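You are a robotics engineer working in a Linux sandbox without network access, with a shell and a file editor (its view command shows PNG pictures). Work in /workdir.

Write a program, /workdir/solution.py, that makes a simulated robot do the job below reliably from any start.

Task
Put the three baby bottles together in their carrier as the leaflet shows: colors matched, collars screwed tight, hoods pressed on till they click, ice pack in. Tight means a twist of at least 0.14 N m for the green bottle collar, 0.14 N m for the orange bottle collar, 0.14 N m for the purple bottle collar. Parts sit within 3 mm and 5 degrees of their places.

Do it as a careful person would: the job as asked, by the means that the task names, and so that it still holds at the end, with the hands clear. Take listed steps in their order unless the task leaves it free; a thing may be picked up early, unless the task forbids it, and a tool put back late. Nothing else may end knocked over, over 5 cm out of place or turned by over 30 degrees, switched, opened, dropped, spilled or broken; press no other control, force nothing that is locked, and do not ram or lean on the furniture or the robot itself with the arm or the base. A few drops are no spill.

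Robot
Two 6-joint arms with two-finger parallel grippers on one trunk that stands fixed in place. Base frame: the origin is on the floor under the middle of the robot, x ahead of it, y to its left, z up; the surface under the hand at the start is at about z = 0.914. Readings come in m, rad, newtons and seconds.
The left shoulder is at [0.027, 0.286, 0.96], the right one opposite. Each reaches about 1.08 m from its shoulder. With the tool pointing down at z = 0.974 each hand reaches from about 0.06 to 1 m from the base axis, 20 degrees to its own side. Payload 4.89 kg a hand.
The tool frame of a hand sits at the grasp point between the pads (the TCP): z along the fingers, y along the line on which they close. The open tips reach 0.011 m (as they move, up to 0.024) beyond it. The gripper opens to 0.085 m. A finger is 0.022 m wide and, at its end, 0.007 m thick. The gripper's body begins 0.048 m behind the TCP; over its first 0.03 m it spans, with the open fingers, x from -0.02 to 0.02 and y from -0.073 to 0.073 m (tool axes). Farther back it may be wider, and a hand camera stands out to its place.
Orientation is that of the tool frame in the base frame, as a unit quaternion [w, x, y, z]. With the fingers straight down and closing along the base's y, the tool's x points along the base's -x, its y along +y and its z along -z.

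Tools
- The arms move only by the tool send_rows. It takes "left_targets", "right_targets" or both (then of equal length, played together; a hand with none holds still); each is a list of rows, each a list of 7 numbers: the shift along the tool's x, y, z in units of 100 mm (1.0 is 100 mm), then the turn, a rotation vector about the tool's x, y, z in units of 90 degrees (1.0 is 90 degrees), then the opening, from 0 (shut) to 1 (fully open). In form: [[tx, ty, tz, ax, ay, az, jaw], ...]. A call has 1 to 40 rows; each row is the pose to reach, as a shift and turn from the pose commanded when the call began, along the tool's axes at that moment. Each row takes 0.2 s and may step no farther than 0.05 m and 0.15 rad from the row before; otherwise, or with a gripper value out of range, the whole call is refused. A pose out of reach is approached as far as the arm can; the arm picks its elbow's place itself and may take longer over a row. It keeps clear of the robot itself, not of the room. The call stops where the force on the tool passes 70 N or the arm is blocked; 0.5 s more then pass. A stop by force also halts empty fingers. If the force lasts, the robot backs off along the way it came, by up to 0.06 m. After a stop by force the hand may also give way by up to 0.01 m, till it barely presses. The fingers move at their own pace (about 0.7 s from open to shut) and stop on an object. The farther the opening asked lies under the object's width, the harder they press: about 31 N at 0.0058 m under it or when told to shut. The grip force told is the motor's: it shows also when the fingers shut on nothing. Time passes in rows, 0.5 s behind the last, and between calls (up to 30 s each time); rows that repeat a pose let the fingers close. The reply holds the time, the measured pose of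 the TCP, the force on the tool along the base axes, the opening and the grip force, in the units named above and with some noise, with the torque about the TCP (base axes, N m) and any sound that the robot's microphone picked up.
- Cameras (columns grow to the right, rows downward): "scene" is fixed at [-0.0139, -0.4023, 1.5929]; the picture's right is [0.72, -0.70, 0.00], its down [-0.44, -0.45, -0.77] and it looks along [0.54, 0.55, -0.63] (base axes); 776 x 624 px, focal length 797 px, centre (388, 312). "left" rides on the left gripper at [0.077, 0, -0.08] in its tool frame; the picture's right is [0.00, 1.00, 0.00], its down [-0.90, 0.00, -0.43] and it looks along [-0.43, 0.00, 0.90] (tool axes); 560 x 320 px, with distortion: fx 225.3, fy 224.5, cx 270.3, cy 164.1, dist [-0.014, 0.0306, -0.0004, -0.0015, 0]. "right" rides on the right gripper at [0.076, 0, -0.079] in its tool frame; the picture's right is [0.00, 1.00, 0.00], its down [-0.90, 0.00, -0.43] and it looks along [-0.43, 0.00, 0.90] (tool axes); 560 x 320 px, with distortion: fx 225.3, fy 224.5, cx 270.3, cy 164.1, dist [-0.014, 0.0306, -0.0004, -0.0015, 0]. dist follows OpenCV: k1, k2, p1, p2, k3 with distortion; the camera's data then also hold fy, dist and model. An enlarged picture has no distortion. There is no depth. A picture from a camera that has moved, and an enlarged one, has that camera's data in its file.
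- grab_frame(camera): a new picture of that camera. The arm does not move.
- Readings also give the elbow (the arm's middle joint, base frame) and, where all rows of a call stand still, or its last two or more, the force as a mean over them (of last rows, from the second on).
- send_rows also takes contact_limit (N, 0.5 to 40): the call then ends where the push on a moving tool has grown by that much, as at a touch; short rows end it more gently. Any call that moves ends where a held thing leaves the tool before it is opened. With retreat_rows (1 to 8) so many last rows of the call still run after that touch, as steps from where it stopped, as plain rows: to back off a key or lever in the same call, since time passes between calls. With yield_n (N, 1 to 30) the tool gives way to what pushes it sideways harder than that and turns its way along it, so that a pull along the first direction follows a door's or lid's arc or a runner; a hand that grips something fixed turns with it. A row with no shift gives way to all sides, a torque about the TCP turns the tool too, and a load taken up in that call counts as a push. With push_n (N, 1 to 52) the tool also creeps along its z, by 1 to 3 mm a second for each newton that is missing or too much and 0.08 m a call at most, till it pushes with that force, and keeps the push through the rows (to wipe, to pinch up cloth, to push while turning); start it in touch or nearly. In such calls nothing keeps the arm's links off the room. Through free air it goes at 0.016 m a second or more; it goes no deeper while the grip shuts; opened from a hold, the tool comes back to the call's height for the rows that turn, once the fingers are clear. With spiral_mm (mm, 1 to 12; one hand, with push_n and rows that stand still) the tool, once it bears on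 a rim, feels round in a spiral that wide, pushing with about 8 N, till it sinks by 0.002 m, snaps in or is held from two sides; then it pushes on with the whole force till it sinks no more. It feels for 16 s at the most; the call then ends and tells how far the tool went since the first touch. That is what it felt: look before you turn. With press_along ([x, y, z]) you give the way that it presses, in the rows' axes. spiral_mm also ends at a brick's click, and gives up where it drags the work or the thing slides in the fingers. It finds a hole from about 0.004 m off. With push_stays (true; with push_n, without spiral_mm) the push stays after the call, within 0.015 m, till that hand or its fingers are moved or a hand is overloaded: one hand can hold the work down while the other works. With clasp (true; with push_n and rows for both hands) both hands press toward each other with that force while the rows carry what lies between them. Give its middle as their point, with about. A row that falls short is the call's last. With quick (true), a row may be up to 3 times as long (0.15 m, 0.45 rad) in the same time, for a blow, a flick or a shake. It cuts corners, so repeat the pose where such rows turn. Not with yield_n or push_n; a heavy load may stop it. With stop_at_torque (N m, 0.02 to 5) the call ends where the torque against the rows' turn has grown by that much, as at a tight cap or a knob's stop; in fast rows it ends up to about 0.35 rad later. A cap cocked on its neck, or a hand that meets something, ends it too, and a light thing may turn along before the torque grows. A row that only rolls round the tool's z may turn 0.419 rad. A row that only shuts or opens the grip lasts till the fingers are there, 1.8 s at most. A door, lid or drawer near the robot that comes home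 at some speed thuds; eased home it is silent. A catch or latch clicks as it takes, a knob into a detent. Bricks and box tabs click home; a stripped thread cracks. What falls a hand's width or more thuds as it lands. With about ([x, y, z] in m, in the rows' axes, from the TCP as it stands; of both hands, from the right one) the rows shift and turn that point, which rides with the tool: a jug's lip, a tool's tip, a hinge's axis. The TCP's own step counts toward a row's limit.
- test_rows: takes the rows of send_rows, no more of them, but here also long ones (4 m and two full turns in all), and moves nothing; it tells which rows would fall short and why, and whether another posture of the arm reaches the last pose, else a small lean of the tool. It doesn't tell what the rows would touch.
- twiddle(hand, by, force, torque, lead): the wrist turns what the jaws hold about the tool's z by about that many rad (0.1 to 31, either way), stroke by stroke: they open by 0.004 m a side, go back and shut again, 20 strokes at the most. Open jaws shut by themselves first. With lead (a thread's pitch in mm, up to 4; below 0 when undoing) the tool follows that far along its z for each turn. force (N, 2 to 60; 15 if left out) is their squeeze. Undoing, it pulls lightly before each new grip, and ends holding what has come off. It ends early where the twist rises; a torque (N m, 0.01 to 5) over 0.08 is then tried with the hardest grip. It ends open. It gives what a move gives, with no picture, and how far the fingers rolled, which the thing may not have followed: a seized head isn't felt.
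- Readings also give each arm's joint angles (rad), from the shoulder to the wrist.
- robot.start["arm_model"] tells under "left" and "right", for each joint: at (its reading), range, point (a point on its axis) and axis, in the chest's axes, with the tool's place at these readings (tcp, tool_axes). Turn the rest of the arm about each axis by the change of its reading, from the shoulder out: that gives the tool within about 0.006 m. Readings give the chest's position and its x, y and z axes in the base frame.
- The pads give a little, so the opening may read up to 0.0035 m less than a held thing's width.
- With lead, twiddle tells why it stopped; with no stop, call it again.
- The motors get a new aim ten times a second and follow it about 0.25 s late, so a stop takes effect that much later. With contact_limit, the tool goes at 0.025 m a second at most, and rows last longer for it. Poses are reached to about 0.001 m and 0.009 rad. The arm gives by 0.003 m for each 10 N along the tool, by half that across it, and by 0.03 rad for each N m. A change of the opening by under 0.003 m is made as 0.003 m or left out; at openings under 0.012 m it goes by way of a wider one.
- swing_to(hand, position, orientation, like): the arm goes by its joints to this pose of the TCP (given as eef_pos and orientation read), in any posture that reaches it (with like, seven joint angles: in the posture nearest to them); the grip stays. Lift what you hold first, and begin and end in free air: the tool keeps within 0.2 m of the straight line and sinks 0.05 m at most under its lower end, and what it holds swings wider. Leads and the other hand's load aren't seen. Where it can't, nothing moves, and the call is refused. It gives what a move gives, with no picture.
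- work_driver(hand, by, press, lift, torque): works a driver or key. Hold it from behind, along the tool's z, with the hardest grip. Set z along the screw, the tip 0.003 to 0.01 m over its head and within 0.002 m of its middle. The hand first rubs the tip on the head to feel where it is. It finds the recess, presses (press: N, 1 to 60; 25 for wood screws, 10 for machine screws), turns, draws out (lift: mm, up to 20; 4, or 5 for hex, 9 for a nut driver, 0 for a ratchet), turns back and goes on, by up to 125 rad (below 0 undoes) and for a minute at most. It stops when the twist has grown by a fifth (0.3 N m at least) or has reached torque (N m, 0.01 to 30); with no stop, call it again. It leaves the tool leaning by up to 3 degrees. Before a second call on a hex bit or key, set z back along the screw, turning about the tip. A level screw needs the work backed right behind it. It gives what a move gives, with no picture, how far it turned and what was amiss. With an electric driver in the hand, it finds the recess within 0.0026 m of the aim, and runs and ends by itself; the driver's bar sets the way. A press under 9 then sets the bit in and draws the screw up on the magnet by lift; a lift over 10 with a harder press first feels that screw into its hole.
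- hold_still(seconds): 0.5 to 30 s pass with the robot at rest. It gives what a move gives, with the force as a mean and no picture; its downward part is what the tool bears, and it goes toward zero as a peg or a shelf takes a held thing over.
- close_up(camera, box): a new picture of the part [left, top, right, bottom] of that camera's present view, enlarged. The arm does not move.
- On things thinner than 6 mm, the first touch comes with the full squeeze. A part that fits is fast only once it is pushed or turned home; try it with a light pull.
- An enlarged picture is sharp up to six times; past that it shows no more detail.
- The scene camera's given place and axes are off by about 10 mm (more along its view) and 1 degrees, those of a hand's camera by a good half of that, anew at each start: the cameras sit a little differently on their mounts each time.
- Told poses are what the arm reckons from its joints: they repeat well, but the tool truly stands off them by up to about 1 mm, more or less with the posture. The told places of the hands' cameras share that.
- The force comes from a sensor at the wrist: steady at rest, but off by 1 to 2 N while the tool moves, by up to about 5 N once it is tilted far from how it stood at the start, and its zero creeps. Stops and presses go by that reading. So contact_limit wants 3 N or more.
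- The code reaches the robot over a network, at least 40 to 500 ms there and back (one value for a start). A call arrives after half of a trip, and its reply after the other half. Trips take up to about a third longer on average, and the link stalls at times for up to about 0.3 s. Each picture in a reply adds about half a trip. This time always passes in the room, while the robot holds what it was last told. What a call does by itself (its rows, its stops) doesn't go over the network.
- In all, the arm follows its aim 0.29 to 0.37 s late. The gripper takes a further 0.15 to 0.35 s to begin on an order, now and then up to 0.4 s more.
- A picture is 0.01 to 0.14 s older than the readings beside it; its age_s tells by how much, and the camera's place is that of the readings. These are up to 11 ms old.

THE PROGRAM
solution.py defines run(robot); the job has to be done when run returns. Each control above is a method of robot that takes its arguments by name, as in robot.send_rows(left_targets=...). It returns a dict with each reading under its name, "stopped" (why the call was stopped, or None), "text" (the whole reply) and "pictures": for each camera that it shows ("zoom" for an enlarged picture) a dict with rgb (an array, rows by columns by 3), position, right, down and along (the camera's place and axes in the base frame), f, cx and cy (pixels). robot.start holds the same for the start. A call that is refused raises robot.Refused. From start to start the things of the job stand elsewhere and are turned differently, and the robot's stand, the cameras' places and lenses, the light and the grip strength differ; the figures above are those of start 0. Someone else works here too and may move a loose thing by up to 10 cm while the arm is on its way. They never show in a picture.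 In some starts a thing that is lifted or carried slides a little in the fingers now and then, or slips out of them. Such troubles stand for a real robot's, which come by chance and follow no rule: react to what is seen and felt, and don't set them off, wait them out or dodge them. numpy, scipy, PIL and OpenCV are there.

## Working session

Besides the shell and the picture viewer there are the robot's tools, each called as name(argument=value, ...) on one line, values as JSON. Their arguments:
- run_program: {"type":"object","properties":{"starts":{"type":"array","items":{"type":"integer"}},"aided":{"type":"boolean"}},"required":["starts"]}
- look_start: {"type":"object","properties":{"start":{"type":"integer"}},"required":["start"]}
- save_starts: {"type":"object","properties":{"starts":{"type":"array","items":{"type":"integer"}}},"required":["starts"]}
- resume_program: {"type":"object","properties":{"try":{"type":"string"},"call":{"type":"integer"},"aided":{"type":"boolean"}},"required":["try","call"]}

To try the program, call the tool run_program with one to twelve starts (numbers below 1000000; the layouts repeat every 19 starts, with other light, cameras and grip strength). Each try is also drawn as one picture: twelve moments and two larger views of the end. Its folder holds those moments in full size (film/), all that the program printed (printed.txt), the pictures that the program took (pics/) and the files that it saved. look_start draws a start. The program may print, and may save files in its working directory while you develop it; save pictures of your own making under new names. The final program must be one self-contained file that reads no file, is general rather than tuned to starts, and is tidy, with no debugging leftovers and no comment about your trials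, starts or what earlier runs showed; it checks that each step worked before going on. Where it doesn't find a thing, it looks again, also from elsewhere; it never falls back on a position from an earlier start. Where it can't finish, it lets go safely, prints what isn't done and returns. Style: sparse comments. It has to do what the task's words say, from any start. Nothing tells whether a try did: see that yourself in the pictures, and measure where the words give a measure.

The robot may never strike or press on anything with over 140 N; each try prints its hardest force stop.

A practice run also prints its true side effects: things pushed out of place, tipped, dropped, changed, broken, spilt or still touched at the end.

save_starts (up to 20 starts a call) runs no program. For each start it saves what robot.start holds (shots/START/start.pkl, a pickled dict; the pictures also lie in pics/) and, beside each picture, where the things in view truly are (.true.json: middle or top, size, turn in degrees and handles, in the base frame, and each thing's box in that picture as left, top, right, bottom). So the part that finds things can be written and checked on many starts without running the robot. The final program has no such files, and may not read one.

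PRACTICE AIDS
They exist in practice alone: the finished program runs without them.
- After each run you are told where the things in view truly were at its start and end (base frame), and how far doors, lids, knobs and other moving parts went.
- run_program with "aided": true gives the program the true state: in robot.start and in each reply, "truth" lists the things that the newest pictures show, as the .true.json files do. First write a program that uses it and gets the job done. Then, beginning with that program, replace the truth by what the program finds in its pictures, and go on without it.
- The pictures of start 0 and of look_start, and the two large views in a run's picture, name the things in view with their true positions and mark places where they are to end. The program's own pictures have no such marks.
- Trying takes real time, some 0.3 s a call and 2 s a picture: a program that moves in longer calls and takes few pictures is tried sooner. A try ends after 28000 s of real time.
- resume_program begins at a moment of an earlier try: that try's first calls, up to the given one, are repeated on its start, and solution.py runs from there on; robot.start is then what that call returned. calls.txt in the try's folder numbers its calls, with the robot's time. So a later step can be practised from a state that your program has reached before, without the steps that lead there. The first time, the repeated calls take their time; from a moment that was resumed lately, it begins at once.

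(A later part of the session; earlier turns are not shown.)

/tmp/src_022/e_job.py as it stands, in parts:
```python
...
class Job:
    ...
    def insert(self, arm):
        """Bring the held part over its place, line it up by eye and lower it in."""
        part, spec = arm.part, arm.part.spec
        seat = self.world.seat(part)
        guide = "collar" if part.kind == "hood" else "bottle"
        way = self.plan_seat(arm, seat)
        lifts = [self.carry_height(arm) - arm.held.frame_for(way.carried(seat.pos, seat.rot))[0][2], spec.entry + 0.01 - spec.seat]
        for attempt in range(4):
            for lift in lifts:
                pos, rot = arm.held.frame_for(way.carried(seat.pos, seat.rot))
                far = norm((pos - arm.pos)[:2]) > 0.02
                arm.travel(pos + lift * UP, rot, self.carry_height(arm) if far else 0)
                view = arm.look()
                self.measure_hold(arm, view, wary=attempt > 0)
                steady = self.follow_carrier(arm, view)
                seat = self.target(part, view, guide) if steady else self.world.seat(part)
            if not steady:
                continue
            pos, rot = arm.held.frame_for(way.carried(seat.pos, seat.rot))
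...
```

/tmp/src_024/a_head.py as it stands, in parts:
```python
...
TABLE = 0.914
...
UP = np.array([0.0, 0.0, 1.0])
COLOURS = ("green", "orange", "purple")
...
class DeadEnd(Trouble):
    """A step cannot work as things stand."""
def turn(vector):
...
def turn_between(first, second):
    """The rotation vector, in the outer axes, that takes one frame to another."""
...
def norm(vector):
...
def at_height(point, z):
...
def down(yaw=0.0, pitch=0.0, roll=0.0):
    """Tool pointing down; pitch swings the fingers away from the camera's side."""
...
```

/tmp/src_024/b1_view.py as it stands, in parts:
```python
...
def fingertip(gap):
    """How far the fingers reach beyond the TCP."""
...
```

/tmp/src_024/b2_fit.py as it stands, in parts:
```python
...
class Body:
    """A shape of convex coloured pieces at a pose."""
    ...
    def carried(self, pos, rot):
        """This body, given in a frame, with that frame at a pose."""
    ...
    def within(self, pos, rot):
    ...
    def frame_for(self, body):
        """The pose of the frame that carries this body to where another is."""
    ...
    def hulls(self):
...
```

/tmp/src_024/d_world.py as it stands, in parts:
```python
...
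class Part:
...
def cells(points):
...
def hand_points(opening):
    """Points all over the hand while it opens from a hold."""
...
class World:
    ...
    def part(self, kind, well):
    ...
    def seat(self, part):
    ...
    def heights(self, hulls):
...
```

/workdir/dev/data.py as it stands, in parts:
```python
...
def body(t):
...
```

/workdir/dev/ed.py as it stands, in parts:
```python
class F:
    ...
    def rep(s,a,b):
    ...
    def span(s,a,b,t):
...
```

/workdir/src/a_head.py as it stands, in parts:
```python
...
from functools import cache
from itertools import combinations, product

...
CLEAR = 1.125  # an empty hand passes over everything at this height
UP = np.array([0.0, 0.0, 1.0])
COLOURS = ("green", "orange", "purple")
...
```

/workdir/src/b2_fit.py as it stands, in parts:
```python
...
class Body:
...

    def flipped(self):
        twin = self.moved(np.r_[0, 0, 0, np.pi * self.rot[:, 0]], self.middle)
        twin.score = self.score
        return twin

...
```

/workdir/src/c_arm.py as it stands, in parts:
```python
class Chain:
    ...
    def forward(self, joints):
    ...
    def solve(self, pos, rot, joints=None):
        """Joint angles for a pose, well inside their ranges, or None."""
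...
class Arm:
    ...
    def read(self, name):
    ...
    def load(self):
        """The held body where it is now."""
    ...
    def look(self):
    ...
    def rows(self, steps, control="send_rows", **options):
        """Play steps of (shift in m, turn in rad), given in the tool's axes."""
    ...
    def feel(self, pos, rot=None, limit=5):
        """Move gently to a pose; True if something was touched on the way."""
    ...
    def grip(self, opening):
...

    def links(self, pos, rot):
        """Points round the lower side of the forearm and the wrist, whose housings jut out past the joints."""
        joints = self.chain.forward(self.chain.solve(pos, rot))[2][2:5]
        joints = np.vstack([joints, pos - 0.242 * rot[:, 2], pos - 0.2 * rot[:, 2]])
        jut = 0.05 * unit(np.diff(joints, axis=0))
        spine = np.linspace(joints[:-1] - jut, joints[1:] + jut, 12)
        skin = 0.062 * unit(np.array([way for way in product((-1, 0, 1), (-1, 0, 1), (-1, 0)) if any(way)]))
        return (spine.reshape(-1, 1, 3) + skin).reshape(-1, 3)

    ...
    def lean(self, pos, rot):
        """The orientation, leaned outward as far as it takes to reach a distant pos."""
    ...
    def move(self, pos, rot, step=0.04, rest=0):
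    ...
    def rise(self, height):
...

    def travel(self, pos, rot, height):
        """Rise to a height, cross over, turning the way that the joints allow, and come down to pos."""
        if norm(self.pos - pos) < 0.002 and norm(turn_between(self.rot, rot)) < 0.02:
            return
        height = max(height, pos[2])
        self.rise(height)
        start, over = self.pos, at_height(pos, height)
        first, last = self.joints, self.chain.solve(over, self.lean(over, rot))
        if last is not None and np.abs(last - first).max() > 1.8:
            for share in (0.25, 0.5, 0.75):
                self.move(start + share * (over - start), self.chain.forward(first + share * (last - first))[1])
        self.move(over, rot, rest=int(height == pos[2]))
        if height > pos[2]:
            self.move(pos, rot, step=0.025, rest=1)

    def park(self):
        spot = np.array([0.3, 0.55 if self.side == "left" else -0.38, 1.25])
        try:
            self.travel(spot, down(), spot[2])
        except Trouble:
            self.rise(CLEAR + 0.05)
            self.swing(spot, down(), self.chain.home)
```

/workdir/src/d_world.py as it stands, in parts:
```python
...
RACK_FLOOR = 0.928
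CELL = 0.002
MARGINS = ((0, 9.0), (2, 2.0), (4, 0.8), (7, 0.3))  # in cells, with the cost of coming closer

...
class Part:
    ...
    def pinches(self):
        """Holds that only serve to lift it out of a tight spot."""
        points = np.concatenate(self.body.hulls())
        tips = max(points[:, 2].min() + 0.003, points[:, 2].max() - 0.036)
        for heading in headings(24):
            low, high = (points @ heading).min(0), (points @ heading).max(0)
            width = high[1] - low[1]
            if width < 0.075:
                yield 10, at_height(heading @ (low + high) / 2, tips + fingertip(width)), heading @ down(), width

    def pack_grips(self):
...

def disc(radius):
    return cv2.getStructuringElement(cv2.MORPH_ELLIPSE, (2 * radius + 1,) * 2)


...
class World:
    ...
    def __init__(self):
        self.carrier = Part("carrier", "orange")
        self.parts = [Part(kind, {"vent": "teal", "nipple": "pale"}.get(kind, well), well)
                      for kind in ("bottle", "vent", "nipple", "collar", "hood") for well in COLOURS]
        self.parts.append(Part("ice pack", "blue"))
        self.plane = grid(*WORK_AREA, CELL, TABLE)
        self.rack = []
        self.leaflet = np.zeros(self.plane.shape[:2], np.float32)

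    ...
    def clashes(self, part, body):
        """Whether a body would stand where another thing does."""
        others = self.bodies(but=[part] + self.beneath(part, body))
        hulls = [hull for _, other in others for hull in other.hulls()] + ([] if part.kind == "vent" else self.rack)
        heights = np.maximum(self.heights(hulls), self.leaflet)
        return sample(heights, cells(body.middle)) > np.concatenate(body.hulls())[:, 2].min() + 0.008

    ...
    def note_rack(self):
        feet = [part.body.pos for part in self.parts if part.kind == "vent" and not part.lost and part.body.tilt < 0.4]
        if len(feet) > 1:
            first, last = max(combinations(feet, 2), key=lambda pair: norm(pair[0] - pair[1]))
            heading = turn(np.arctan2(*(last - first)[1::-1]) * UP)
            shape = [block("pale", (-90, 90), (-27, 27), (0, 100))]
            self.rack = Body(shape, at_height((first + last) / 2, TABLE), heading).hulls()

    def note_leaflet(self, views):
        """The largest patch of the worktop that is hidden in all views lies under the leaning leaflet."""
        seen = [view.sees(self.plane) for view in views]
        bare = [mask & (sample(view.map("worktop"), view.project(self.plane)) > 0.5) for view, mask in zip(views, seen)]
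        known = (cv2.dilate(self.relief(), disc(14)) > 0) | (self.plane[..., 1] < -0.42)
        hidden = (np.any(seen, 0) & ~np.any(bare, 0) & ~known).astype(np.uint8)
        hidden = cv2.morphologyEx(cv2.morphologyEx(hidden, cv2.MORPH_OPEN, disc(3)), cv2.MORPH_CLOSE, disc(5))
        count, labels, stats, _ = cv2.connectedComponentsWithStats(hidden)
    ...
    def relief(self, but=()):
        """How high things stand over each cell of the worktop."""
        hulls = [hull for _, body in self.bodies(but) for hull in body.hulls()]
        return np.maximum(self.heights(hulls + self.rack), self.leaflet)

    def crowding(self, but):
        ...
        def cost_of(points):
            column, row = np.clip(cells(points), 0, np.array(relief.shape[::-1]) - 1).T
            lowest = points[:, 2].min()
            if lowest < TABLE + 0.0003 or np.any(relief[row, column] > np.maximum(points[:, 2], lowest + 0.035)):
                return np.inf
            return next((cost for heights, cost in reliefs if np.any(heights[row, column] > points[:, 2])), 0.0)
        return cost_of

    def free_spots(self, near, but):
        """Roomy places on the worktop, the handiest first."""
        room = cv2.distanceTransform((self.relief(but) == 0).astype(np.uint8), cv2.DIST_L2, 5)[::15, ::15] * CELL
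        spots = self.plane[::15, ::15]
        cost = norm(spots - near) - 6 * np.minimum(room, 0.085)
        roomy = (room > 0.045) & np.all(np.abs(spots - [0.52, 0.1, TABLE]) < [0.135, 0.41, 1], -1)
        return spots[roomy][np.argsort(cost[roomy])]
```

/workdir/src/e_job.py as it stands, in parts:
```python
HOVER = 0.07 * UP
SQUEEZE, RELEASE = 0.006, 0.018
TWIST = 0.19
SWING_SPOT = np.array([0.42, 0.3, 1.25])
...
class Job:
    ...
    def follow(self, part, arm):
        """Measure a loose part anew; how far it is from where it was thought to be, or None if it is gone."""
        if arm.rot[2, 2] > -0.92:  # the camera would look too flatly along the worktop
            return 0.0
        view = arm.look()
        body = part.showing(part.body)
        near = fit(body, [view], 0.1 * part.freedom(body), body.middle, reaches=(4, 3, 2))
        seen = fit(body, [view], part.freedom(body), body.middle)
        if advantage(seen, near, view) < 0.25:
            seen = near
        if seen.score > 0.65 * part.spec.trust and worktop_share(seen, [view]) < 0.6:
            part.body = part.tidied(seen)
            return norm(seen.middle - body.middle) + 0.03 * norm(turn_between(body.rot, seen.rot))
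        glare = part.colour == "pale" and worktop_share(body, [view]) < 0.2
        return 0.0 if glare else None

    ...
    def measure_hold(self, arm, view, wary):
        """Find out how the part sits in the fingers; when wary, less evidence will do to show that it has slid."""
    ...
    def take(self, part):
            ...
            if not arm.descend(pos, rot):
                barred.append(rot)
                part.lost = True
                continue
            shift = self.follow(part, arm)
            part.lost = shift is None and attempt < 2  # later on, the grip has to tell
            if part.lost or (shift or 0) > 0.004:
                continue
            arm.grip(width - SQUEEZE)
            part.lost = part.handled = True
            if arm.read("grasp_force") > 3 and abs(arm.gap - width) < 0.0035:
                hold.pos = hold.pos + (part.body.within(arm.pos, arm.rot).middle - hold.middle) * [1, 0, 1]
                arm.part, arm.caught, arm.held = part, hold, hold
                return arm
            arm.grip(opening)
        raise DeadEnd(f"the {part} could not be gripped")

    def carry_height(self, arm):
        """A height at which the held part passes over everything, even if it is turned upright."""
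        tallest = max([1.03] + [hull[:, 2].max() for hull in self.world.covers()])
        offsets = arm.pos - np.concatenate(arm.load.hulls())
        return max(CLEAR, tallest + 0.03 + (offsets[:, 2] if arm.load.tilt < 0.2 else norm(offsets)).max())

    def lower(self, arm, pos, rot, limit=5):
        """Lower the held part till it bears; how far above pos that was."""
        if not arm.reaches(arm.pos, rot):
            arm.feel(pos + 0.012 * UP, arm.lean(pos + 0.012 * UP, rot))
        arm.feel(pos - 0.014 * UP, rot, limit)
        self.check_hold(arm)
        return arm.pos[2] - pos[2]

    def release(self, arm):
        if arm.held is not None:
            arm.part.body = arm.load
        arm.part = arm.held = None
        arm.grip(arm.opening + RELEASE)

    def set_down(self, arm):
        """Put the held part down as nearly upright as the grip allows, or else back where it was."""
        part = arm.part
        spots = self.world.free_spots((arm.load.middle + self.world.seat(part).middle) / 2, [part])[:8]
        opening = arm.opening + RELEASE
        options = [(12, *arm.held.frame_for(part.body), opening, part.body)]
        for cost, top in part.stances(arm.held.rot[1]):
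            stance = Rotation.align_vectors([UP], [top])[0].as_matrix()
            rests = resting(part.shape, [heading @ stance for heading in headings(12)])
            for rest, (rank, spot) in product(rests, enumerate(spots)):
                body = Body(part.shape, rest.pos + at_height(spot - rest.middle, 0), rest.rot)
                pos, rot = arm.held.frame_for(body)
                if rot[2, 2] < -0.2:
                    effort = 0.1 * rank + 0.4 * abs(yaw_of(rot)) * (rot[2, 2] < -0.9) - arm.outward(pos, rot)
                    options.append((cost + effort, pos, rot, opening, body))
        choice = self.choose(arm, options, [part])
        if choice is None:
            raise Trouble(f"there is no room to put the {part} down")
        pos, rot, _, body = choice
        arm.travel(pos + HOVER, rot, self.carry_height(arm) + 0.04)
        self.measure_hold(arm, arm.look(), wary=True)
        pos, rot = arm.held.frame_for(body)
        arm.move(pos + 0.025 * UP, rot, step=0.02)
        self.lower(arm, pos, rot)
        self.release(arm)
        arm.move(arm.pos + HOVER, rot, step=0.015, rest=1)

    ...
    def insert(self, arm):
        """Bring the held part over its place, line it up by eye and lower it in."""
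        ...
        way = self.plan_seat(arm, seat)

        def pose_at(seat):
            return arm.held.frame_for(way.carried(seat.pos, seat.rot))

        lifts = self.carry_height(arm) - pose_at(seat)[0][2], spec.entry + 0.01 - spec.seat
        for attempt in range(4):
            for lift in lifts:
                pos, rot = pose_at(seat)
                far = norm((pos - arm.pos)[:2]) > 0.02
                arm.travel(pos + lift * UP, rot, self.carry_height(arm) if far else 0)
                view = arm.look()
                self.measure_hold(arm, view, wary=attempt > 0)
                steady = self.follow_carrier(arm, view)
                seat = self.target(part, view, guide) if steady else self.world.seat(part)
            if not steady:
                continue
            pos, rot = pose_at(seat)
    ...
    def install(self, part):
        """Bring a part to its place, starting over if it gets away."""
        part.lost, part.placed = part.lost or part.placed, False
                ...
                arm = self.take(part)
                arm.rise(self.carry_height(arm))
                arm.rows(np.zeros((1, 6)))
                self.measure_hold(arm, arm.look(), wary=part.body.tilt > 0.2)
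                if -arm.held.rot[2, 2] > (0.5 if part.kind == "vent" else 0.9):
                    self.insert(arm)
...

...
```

```bash
cd /workdir && python - <<'E'
import sys; sys.path.insert(0,'dev')
from ed import F
F('a_').rep('from itertools import combinations, product','from itertools import combinations, pairwise, product, takewhile')
c=F('c_')
c.span('    def travel(','    def park(','''    def route(self, pos, rot):
        """Poses on a straight line to another, turning the way that the joints allow."""
        first, last = self.joints, self.chain.solve(pos, self.lean(pos, rot))
        if last is None or np.abs(last - first).max() < 1.8:
            return []
        return [(self.pos + share * (pos - self.pos), self.chain.forward(first + share * (last - first))[1])
                for share in (0.25, 0.5, 0.75)]

    def sweep(self, pos, rot):
        """The heights of the TCP on its route to a pose, each with the points of the arm and its load."""
        for (start, first), (end, last) in pairwise([(self.pos, self.rot), *self.route(pos, rot), (pos, rot)]):
            spin = turn_between(first, last)
            for share in np.linspace(0, 1, 2 + int(norm(end - start) / 0.02 + norm(spin) / 0.1)):
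                at = start + share * (end - start)
                way = self.lean(at, turn(share * spin) @ first)
                yield at[2], np.vstack([self.points(at, way), self.links(at, way)])

    def travel(self, pos, rot, height):
        """Rise to a height, cross over and come down to pos."""
        if norm(self.pos - pos) < 0.002 and norm(turn_between(self.rot, rot)) < 0.02:
            return
        over = at_height(pos, max(height, pos[2]))
        self.rise(over[2])
        for pose in self.route(over, rot):
            self.move(*pose)
        self.move(over, rot, rest=int(height <= pos[2]))
        if height > pos[2]:
            self.move(pos, rot, step=0.025, rest=1)

''')
c.rep('''    def links(self, pos, rot):
        """Points round the lower side of the forearm and the wrist, whose housings jut out past the joints."""
        joints = self.chain.forward(self.chain.solve(pos, rot))[2][2:5]
        joints = np.vstack([joints, pos - 0.242 * rot[:, 2], pos - 0.2 * rot[:, 2]])
''','''    def points(self, pos, rot):
        """Points all over the hand and its load."""
        return pos + np.vstack([hand_points(self.opening + RELEASE), *self.held.hulls()]) @ rot.T

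    def links(self, pos, rot):
        """Points round the lower side of the forearm and the wrist, whose housings jut out past the joints."""
        angles = self.chain.solve(pos, rot)
        joints = [] if angles is None else self.chain.forward(angles)[2][2:5]
        joints = np.array([*joints, pos - 0.242 * rot[:, 2], pos - 0.2 * rot[:, 2]])
''')
d=F('d_')
d.rep('''        self.parts = [Part(kind, {"vent": "teal", "nipple": "pale"}.get(kind, well), well)
                      for kind in ("bottle", "vent", "nipple", "collar", "hood") for well in COLOURS]
''','''        self.parts = [Part("bottle", well, well) for well in reversed(COLOURS)]  # the far well is filled first
        self.parts += [Part(kind, {"vent": "teal", "nipple": "pale"}.get(kind, well), well)
                       for kind in ("vent", "nipple", "collar", "hood") for well in COLOURS]
''')
d.rep('        self.rack = []\n','        self.rack = Body([], np.zeros(3), np.eye(3))\n')
d.rep('''        hulls = [hull for _, other in others for hull in other.hulls()] + ([] if part.kind == "vent" else self.rack)
''','''        hulls = [hull for _, other in others for hull in other.hulls()] + self.rack.hulls() * (part.kind != "vent")
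''')
d.rep('''            self.rack = Body(shape, at_height((first + last) / 2, TABLE), heading).hulls()
''','''            self.rack = Body(shape, at_height((first + last) / 2, TABLE), heading)

    def way_out(self, body):
        """The shift that frees a body which lies partly under the rack."""
        along, across, up = np.concatenate(body.within(self.rack.pos, self.rack.rot).hulls()).T
        side = np.sign(across.mean())
        under = np.abs(along).min() < 0.09 and up.min() < 0.03
        return under * max(0.035 - (side * across).min(), 0) * side * self.rack.rot[:, 1]
''')
d.rep('self.heights(hulls + self.rack)','self.heights(hulls + self.rack.hulls())')
d.rep('''                yield 10, at_height(heading @ (low + high) / 2, tips + fingertip(width)), heading @ down(), width
''','''                slant = abs(np.prod(self.body.rot[:, 2] @ heading[:, :2]))
                pos = at_height(heading @ (low + high) / 2, tips + fingertip(width))
                yield 10 + 4 * slant, pos, heading @ down(), width
''')
d.rep('''def disc(radius):''','''def under(heights, points):
    column, row = np.clip(cells(points), 0, np.array(heights.shape[::-1]) - 1).T
    return heights[row, column]


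def disc(radius):''')
d.rep('under = np.abs(along)','inside = np.abs(along)').rep('return under * max(','return inside * max(')
d.rep('''            column, row = np.clip(cells(points), 0, np.array(relief.shape[::-1]) - 1).T
            lowest = points[:, 2].min()
            if lowest < TABLE + 0.0003 or np.any(relief[row, column] > np.maximum(points[:, 2], lowest + 0.035)):
                return np.inf
            return next((cost for heights, cost in reliefs if np.any(heights[row, column] > points[:, 2])), 0.0)
''','''            lowest = points[:, 2].min()
            if lowest < TABLE + 0.0003 or np.any(under(relief, points) > np.maximum(points[:, 2], lowest + 0.035)):
                return np.inf
            return next((cost for heights, cost in reliefs if np.any(under(heights, points) > points[:, 2])), 0.0)
''')
d.rep('''        roomy = (room > 0.045) & np.all(np.abs(spots - [0.52, 0.1, TABLE]) < [0.135, 0.41, 1], -1)
''','''        roomy = (room > 0.045) & np.all((spots[..., :2] > SAFE_AREA[0]) & (spots[..., :2] < SAFE_AREA[1]), -1)
''')
d.rep('CELL = 0.002\n','SAFE_AREA = np.array([[0.385, -0.31], [0.655, 0.51]])  # well within the edges of the worktop\nCELL = 0.002\n')
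e=F('e_')
e.rep('SQUEEZE, RELEASE = 0.006, 0.018\n','')
F('a_').rep('UP = np.array','SQUEEZE, RELEASE = 0.006, 0.018\nUP = np.array')
e.span('            arm.grip(width - SQUEEZE)\n            part.lost = part.handled','    def lower(','''            part.lost = part.handled = True
            if self.squeeze(arm, width, fallen=part.body.tilt > 1):
                hold.pos = hold.pos + (part.body.within(arm.pos, arm.rot).middle - hold.middle) * [1, 0, 1]
                arm.part, arm.caught, arm.held = part, hold, hold
                return arm
            barred.append(rot)
            arm.grip(opening)
        raise DeadEnd(f"the {part} could not be gripped")

    def squeeze(self, arm, width, fallen):
        """Close on a thing of some width; one that has fallen over may turn between the fingers first."""
        for give in (0, 0.005, 0.01, 0.015) if fallen else (0,):
            arm.grip(max(width - give - SQUEEZE, 0.004))
            if arm.read("grasp_force") > 3 and arm.gap > arm.opening + 0.0025:
                return arm.gap < width + 0.0035
        return False

    def draw_clear(self, arm):
        """Draw a fallen part out from under the rack, or else in from the edge, before it is lifted."""
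        shift, start = self.world.way_out(arm.load), arm.pos + 0.006 * UP
        if not shift.any():
            middle, crowding = arm.load.middle[:2], self.world.crowding([arm.part])
            inward = at_height(np.clip(middle, (SAFE_AREA[0, 0], -1), (1, SAFE_AREA[1, 1])) - middle, 0)
            steps = np.linspace(0, inward, 6)
            shift = [shift, *takewhile(lambda step: crowding(arm.points(start + step, arm.rot)) < 1, steps)][-1]
        if norm(shift) > 0.005:
            arm.feel(start)
            arm.feel(start + shift)

    def carry_height(self, arm, pos, rot):
        """The least height at which the arm and its load get over to a pose, well clear of everything."""
        relief = cv2.dilate(np.maximum(self.world.relief([arm.part]), TABLE + 0.025), disc(9))
        needs = [z + (under(relief, points) - points[:, 2]).max() + 0.025 for z, points in arm.sweep(pos, rot)]
        return np.clip(max(needs), pos[2], 1.22)

    def lift(self, arm, goal):
        """Lift the held part as high as it takes to get to a goal, and see how it sits in the fingers."""
        arm.rise(self.carry_height(arm, *arm.held.frame_for(goal)))
        arm.rows(np.zeros((1, 6)))
        self.measure_hold(arm, arm.look(), wary=arm.part.body.tilt > 0.2)

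    def carry(self, arm, goal):
        pos, rot = arm.held.frame_for(goal)
        near = norm((pos - arm.pos)[:2]) < 0.02 and norm(turn_between(arm.rot, rot)) < 0.5
        arm.travel(pos, rot, 0 if near else self.carry_height(arm, pos, rot))

''')
e.rep('''        pos, rot, _, body = choice
        arm.travel(pos + HOVER, rot, self.carry_height(arm) + 0.04)
        self.measure_hold''','''        body = choice[3]
        self.lift(arm, body.raised(0.05))
        self.carry(arm, body.raised(0.05))
        self.measure_hold''')
e.span('''
        def pose_at(seat):''','''                view = arm.look()
                self.measure_hold(arm, view, wary=attempt > 0)''','''        entry = spec.entry - spec.seat
        self.lift(arm, way.carried(seat.pos, seat.rot).raised(entry + 0.025))
        for attempt in range(4):
            for height in (entry + 0.025, entry + 0.01):
                self.carry(arm, way.carried(seat.pos, seat.rot).raised(height))
''')
e.rep('''            pos, rot = pose_at(seat)
            over = pos + (spec.entry + 0.004 - spec.seat) * UP''','''            pos, rot = arm.held.frame_for(way.carried(seat.pos, seat.rot))
            over = pos + (entry + 0.004) * UP''')
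e.rep('''                arm.rise(self.carry_height(arm))
                arm.rows(np.zeros((1, 6)))
                self.measure_hold(arm, arm.look(), wary=part.body.tilt > 0.2)
''','''                if part.body.tilt > 1:
                    self.draw_clear(arm)
''')
F('b2').rep('''    def flipped(self):''','''    def raised(self, height):
        return Body(self.shape, self.pos + height * UP, self.rot)

    def flipped(self):''')
E
sed -n '/    def insert/,/    def confirm/p' src/e_job.py; sed -n 1,14p dev/fake.py
```

```text
    def insert(self, arm):
        """Bring the held part over its place, line it up by eye and lower it in."""
        part, spec = arm.part, arm.part.spec
        seat = self.world.seat(part)
        guide = "collar" if part.kind == "hood" else "bottle"
        way = self.plan_seat(arm, seat)
        entry = spec.entry - spec.seat
        self.lift(arm, way.carried(seat.pos, seat.rot).raised(entry + 0.025))
        for attempt in range(4):
            for height in (entry + 0.025, entry + 0.01):
                self.carry(arm, way.carried(seat.pos, seat.rot).raised(height))
                view = arm.look()
                self.measure_hold(arm, view, wary=attempt > 0)
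                steady = self.follow_carrier(arm, view)
                seat = self.target(part, view, guide) if steady else self.world.seat(part)
            if not steady:
                continue
            pos, rot = arm.held.frame_for(way.carried(seat.pos, seat.rot))
            over = pos + (entry + 0.004) * UP
            arm.settle(over, arm.lean(over, rot))
            short = self.lower(arm, pos, rot)
            if short > spec.slack:
                short = self.lower(arm, pos, rot, limit=9)
            if short > spec.slack and rot[2, 2] < -0.95:
                arm.rows(np.zeros((3, 6)), push_n=8, spiral_mm=4)
                short = self.lower(arm, at_height(arm.pos, pos[2]), arm.rot)
            if -0.012 < short < spec.slack + 0.0025:
                self.release(arm)
                return
            arm.rise(over[2] + 0.006)
        raise Trouble(f"the {part} did not go into its place")

    def confirm(self, arm, part):
"""A kinematic stand-in for the robot, to catch plain coding errors: planner only."""
from data import *
import pickle
S.Arm.clears_body=lambda s,p,r:True
def job(r):
    L=load(r); C=cal(r,L); ls=[l for l in L if l['tag'] in('survey','start') and l['cam']!='scene'][:12]; vs=[view(l,C) for l in ls]
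    class R: start=pickle.load(open(f'/workdir/shots/{r.split("start")[1]}/start.pkl','rb'))
    J=S.Job(R); W=J.world
    for p in [W.carrier]+W.parts[::-1]: W.identify(p,vs)
    W.note_rack(); W.note_leaflet(vs); return J
def pose(J,arm,pos,rot,gap):
    J.rig.now=dict(J.rig.now); J.rig.now.update({arm.side+'_eef_pos':pos,arm.side+'_orientation':np.roll(S.Rotation.from_matrix(rot).as_quat(),1),arm.side+'_finger_gap':gap})
if __name__=='__main__':
  for r in RUNS[:int(sys.argv[1])]:
```

```bash
cd /workdir && ls && wc -l src/* && cat src/a_head.py src/c_arm.py
```

```text
build.sh
dev
pics
runs
shots
solution.py
src
start0
view
   62 src/a_head.py
  171 src/b1_view.py
  212 src/b2_fit.py
   97 src/b3_search.py
  239 src/c_arm.py
  289 src/d_world.py
  568 src/e_job.py
 1638 total
"""Assemble three baby bottles in their carrier and put the ice pack in."""
import re
from contextlib import suppress
from dataclasses import dataclass
from functools import cache
from itertools import combinations, pairwise, product, takewhile

import cv2
import numpy as np
from scipy.optimize import least_squares
from scipy.spatial.transform import Rotation

TABLE = 0.914
CLEAR = 1.125  # an empty hand passes over everything at this height
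SQUEEZE, RELEASE = 0.006, 0.018
UP = np.array([0.0, 0.0, 1.0])
COLOURS = ("green", "orange", "purple")


class Trouble(Exception):
    """A step did not work."""


class DeadEnd(Trouble):
    """A step cannot work as things stand."""


def turn(vector):
    return Rotation.from_rotvec(vector).as_matrix()


def turn_between(first, second):
    """The rotation vector, in the outer axes, that takes one frame to another."""
    return Rotation.from_matrix(second @ first.T).as_rotvec()


def norm(vector):
    return np.linalg.norm(vector, axis=-1)


def unit(vector):
    return vector / np.maximum(norm(vector), 1e-9)[..., None]


def wrap(angle, period=2 * np.pi):
    return (angle + period / 2) % period - period / 2


def at_height(point, z):
    return np.array([point[0], point[1], z])


def down(yaw=0.0, pitch=0.0, roll=0.0):
    """Tool pointing down; pitch swings the fingers away from the camera's side."""
    return turn(yaw * UP) @ np.diag([-1.0, 1.0, -1.0]) @ turn([roll, -pitch, 0.0])


def level(yaw, dip):
    """Tool pointing along yaw with its camera on top."""
    return down(yaw + np.pi, dip - np.pi / 2)


class Chain:
    """Kinematics of one arm."""

    USED = [0, 1, 3, 4, 5, 6]

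    def __init__(self, start, side):
        model = start["arm_model"][side]
        axes, origin = np.array(start["chest axes"]), np.array(start["chest position"])
        self.home = np.array(model["at"])[self.USED]
        self.limits = np.array(model["range"])[self.USED]
        self.points = np.array(model["point"])[self.USED] @ axes + origin
        self.axes = unit(np.array(model["axis"])[self.USED] @ axes)
        self.tcp = np.array(model["tcp"]) @ axes + origin
        self.tool = Rotation.from_matrix((np.array(model["tool_axes"]) @ axes).T).as_matrix()

    def forward(self, joints):
        rot, shift, points, axes = np.eye(3), np.zeros(3), [], []
        for point, axis, step in zip(self.points, self.axes, turn(self.axes * (joints - self.home)[:, None])):
            points.append(rot @ point + shift)
            axes.append(rot @ axis)
            rot = rot @ step
            shift = points[-1] - rot @ point
        return rot @ self.tcp + shift, rot @ self.tool, np.array(points), np.array(axes)

    def solve(self, pos, rot, joints=None):
        """Joint angles for a pose, well inside their ranges, or None."""
        joints = np.array(self.home if joints is None else joints, float)
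        for _ in range(30):
            at, facing, points, axes = self.forward(joints)
            error = np.r_[pos - at, 0.3 * turn_between(facing, rot)]
            if np.abs(error).max() < 3e-4:
                joints[5] = wrap(joints[5])
                inside = np.all((joints > self.limits[:, 0] + 0.05) & (joints < self.limits[:, 1] - 0.05))
                return joints if inside and joints[2] > 0.25 else None
            jacobian = np.c_[np.cross(axes, at - points), 0.3 * axes].T
            step = jacobian.T @ np.linalg.solve(jacobian @ jacobian.T + 1e-5 * np.eye(6), error)
            joints += step * min(1, 0.5 / np.abs(step).max())
        return None


class Rig:
    """The robot and its latest readings."""

    def __init__(self, robot):
        self.robot = robot
        self.now = robot.start
        self.clicked = False

    def call(self, name, **arguments):
        try:
            reply = getattr(self.robot, name)(**arguments)
        except self.robot.Refused as refusal:
            raise Trouble(f"{name} was refused: {refusal}")
        if "left_eef_pos" in reply:
            self.now = reply
            self.clicked |= bool(re.search("heard:.*(snap|click)", reply["text"]))
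        return reply


class Arm:
    def __init__(self, rig, side):
        self.rig, self.side = rig, side
        self.sign = 1 if side == "left" else -1
        self.chain = Chain(rig.robot.start, side)
        self.opening = 0.085
        self.camera = np.zeros(6), np.zeros(3)
        self.part = self.caught = self.held = None

    def read(self, name):
        return np.array(self.rig.now[f"{self.side}_{name}"], float)

    @property
    def pos(self):
        return self.read("eef_pos")

    @property
    def rot(self):
        return Rotation.from_quat(np.roll(self.read("orientation"), -1)).as_matrix()

    @property
    def gap(self):
        return float(self.read("finger_gap"))

    @property
    def joints(self):
        return self.read("joint angles")[Chain.USED]

    @property
    def load(self):
        """The held body where it is now."""
        return self.held.carried(self.pos, self.rot)

    def view(self, picture):
        view = View(picture, self.pos, self.rot, self.gap).adjust(*self.camera)
        view.covers = [] if self.held is None else self.load.hulls()
        return view

    def look(self):
        return self.view(self.rig.call("grab_frame", camera=self.side)["pictures"][self.side])

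    def rows(self, steps, control="send_rows", **options):
        """Play steps of (shift in m, turn in rad), given in the tool's axes."""
        jaw = min(1.0, self.opening / 0.085)
        rows = [[*np.divide(step[:3], 0.1), *np.divide(step[3:], np.pi / 2), jaw] for step in steps]
        return self.rig.call(control, **{self.side + "_targets": np.array(rows).tolist()}, **options)

    def step_to(self, pos, rot):
        return np.r_[(pos - self.pos) @ self.rot, turn_between(self.rot, rot) @ self.rot]

    def go(self, pos=None, rot=None, step=0.04, rest=0, **options):
        """Move straight to a pose; True if nothing stopped the move."""
        pos = self.pos if pos is None else pos
        rot = self.rot if rot is None else rot
        for _ in range(4):
            whole = self.step_to(pos, rot)
            count = int(np.ceil(max(1, norm(whole[:3]) / step, norm(whole[3:]) / 0.14)))
            shares = np.minimum(np.arange(1, count + rest + 1) / count, 1)[:40]
            if self.rows(np.outer(shares, whole), **options)["stopped"]:
                return False
            if shares[-1] == 1:
                break
        return True

    def settle(self, pos, rot):
        for _ in range(3):
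            self.go(pos, rot, step=0.025, rest=1)
            if norm(self.pos - pos) < 0.0005 and norm(turn_between(self.rot, rot)) < 0.005:
                break

    def feel(self, pos, rot=None, limit=5):
        """Move gently to a pose; True if something was touched on the way."""
        return not self.go(pos, rot, step=0.004, contact_limit=limit)

    def descend(self, pos, rot):
        """Come down gently to a pose; False if something is in the way."""
        return not self.feel(pos, self.lean(pos, rot)) or self.pos[2] < pos[2] + 0.002

    def grip(self, opening):
        self.opening = opening
        self.rows(np.zeros((2, 6)))

    def roll(self, angle, rate=0.4, **options):
        count = int(np.ceil(abs(angle) / rate))
        return self.rows([[0, 0, 0, 0, 0, angle * (i + 1) / count] for i in range(count)], **options)

    def swing(self, pos, rot, joints):
        quaternion = np.roll(Rotation.from_matrix(rot).as_quat(), 1)
        for _ in range(5):
            with suppress(Trouble):
                self.rig.call("swing_to", hand=self.side, position=pos.tolist(), orientation=quaternion.tolist(),
                              like=np.insert(joints, 2, 0).tolist())
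            if norm(self.pos - pos) < 0.02 and norm(turn_between(self.rot, rot)) < 0.2:
                return
        raise Trouble("the arm did not get round")

    def reaches(self, pos, rot):
        joints = self.chain.solve(pos, rot)
        return joints is not None and np.sin(joints[4]) > 0.3

    def clears_body(self, pos, rot):
        """Whether the hand can come down to a pose without the arm folding into the robot."""
        steps = [self.step_to(pos + lift * UP, rot) for lift in (0.16, 0.08, -0.01)]
        return "robot's body" not in self.rows(steps, "test_rows")["text"]

    def points(self, pos, rot):
        """Points all over the hand and its load."""
        return pos + np.vstack([hand_points(self.opening + RELEASE), *self.held.hulls()]) @ rot.T

    def links(self, pos, rot):
        """Points round the lower side of the forearm and the wrist, whose housings jut out past the joints."""
        angles = self.chain.solve(pos, rot)
        joints = [] if angles is None else self.chain.forward(angles)[2][2:5]
        joints = np.array([*joints, pos - 0.242 * rot[:, 2], pos - 0.2 * rot[:, 2]])
        jut = 0.05 * unit(np.diff(joints, axis=0))
        spine = np.linspace(joints[:-1] - jut, joints[1:] + jut, 12)
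        skin = 0.062 * unit(np.array([way for way in product((-1, 0, 1), (-1, 0, 1), (-1, 0)) if any(way)]))
        return (spine.reshape(-1, 1, 3) + skin).reshape(-1, 3)

    def outward(self, pos, rot):
        """How much the fingers point away from the shoulder."""
        return rot[:, 2] @ unit(at_height(pos - self.chain.points[0], 0))

    def lean(self, pos, rot):
        """The orientation, leaned outward as far as it takes to reach a distant pos."""
        away = at_height(pos - self.chain.points[0], 0)
        angles = np.arange(0, 0.5 + max(0, -self.outward(pos, rot)), 0.05)
        leans = (turn(angle * np.cross(unit(away), UP)) @ rot for angle in angles)
        return next((lean for lean in leans if norm(away) < 0.55 or self.reaches(pos, lean)), rot)

    def move(self, pos, rot, step=0.04, rest=0):
        start = self.pos, self.rot
        if not self.go(pos, self.lean(pos, rot), step, rest):
            raise Trouble(self.rig.now["stopped"])
        if norm(self.pos - pos) > 0.02:
            self.go(*start, step)
            raise Trouble("the hand fell short")

    def rise(self, height):
        if self.pos[2] < height - 0.005:
            self.move(at_height(self.pos, height), self.rot, step=0.025)

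    def route(self, pos, rot):
        """Poses on a straight line to another, turning the way that the joints allow."""
        first, last = self.joints, self.chain.solve(pos, self.lean(pos, rot))
        if last is None or np.abs(last - first).max() < 1.8:
            return []
        return [(self.pos + share * (pos - self.pos), self.chain.forward(first + share * (last - first))[1])
                for share in (0.25, 0.5, 0.75)]

    def sweep(self, pos, rot):
        """The heights of the TCP on its route to a pose, each with the points of the arm and its load."""
        for (start, first), (end, last) in pairwise([(self.pos, self.rot), *self.route(pos, rot), (pos, rot)]):
            spin = turn_between(first, last)
            for share in np.linspace(0, 1, 2 + int(norm(end - start) / 0.02 + norm(spin) / 0.1)):
                at = start + share * (end - start)
                way = self.lean(at, turn(share * spin) @ first)
                yield at[2], np.vstack([self.points(at, way), self.links(at, way)])

    def travel(self, pos, rot, height):
        """Rise to a height, cross over and come down to pos."""
        if norm(self.pos - pos) < 0.002 and norm(turn_between(self.rot, rot)) < 0.02:
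            return
        over = at_height(pos, max(height, pos[2]))
        self.rise(over[2])
        for pose in self.route(over, rot):
            self.move(*pose)
        self.move(over, rot, rest=int(height <= pos[2]))
        if height > pos[2]:
            self.move(pos, rot, step=0.025, rest=1)

    def park(self):
        spot = np.array([0.3, 0.55 if self.side == "left" else -0.38, 1.25])
        try:
            self.travel(spot, down(), spot[2])
        except Trouble:
            self.rise(CLEAR + 0.05)
            self.swing(spot, down(), self.chain.home)
```

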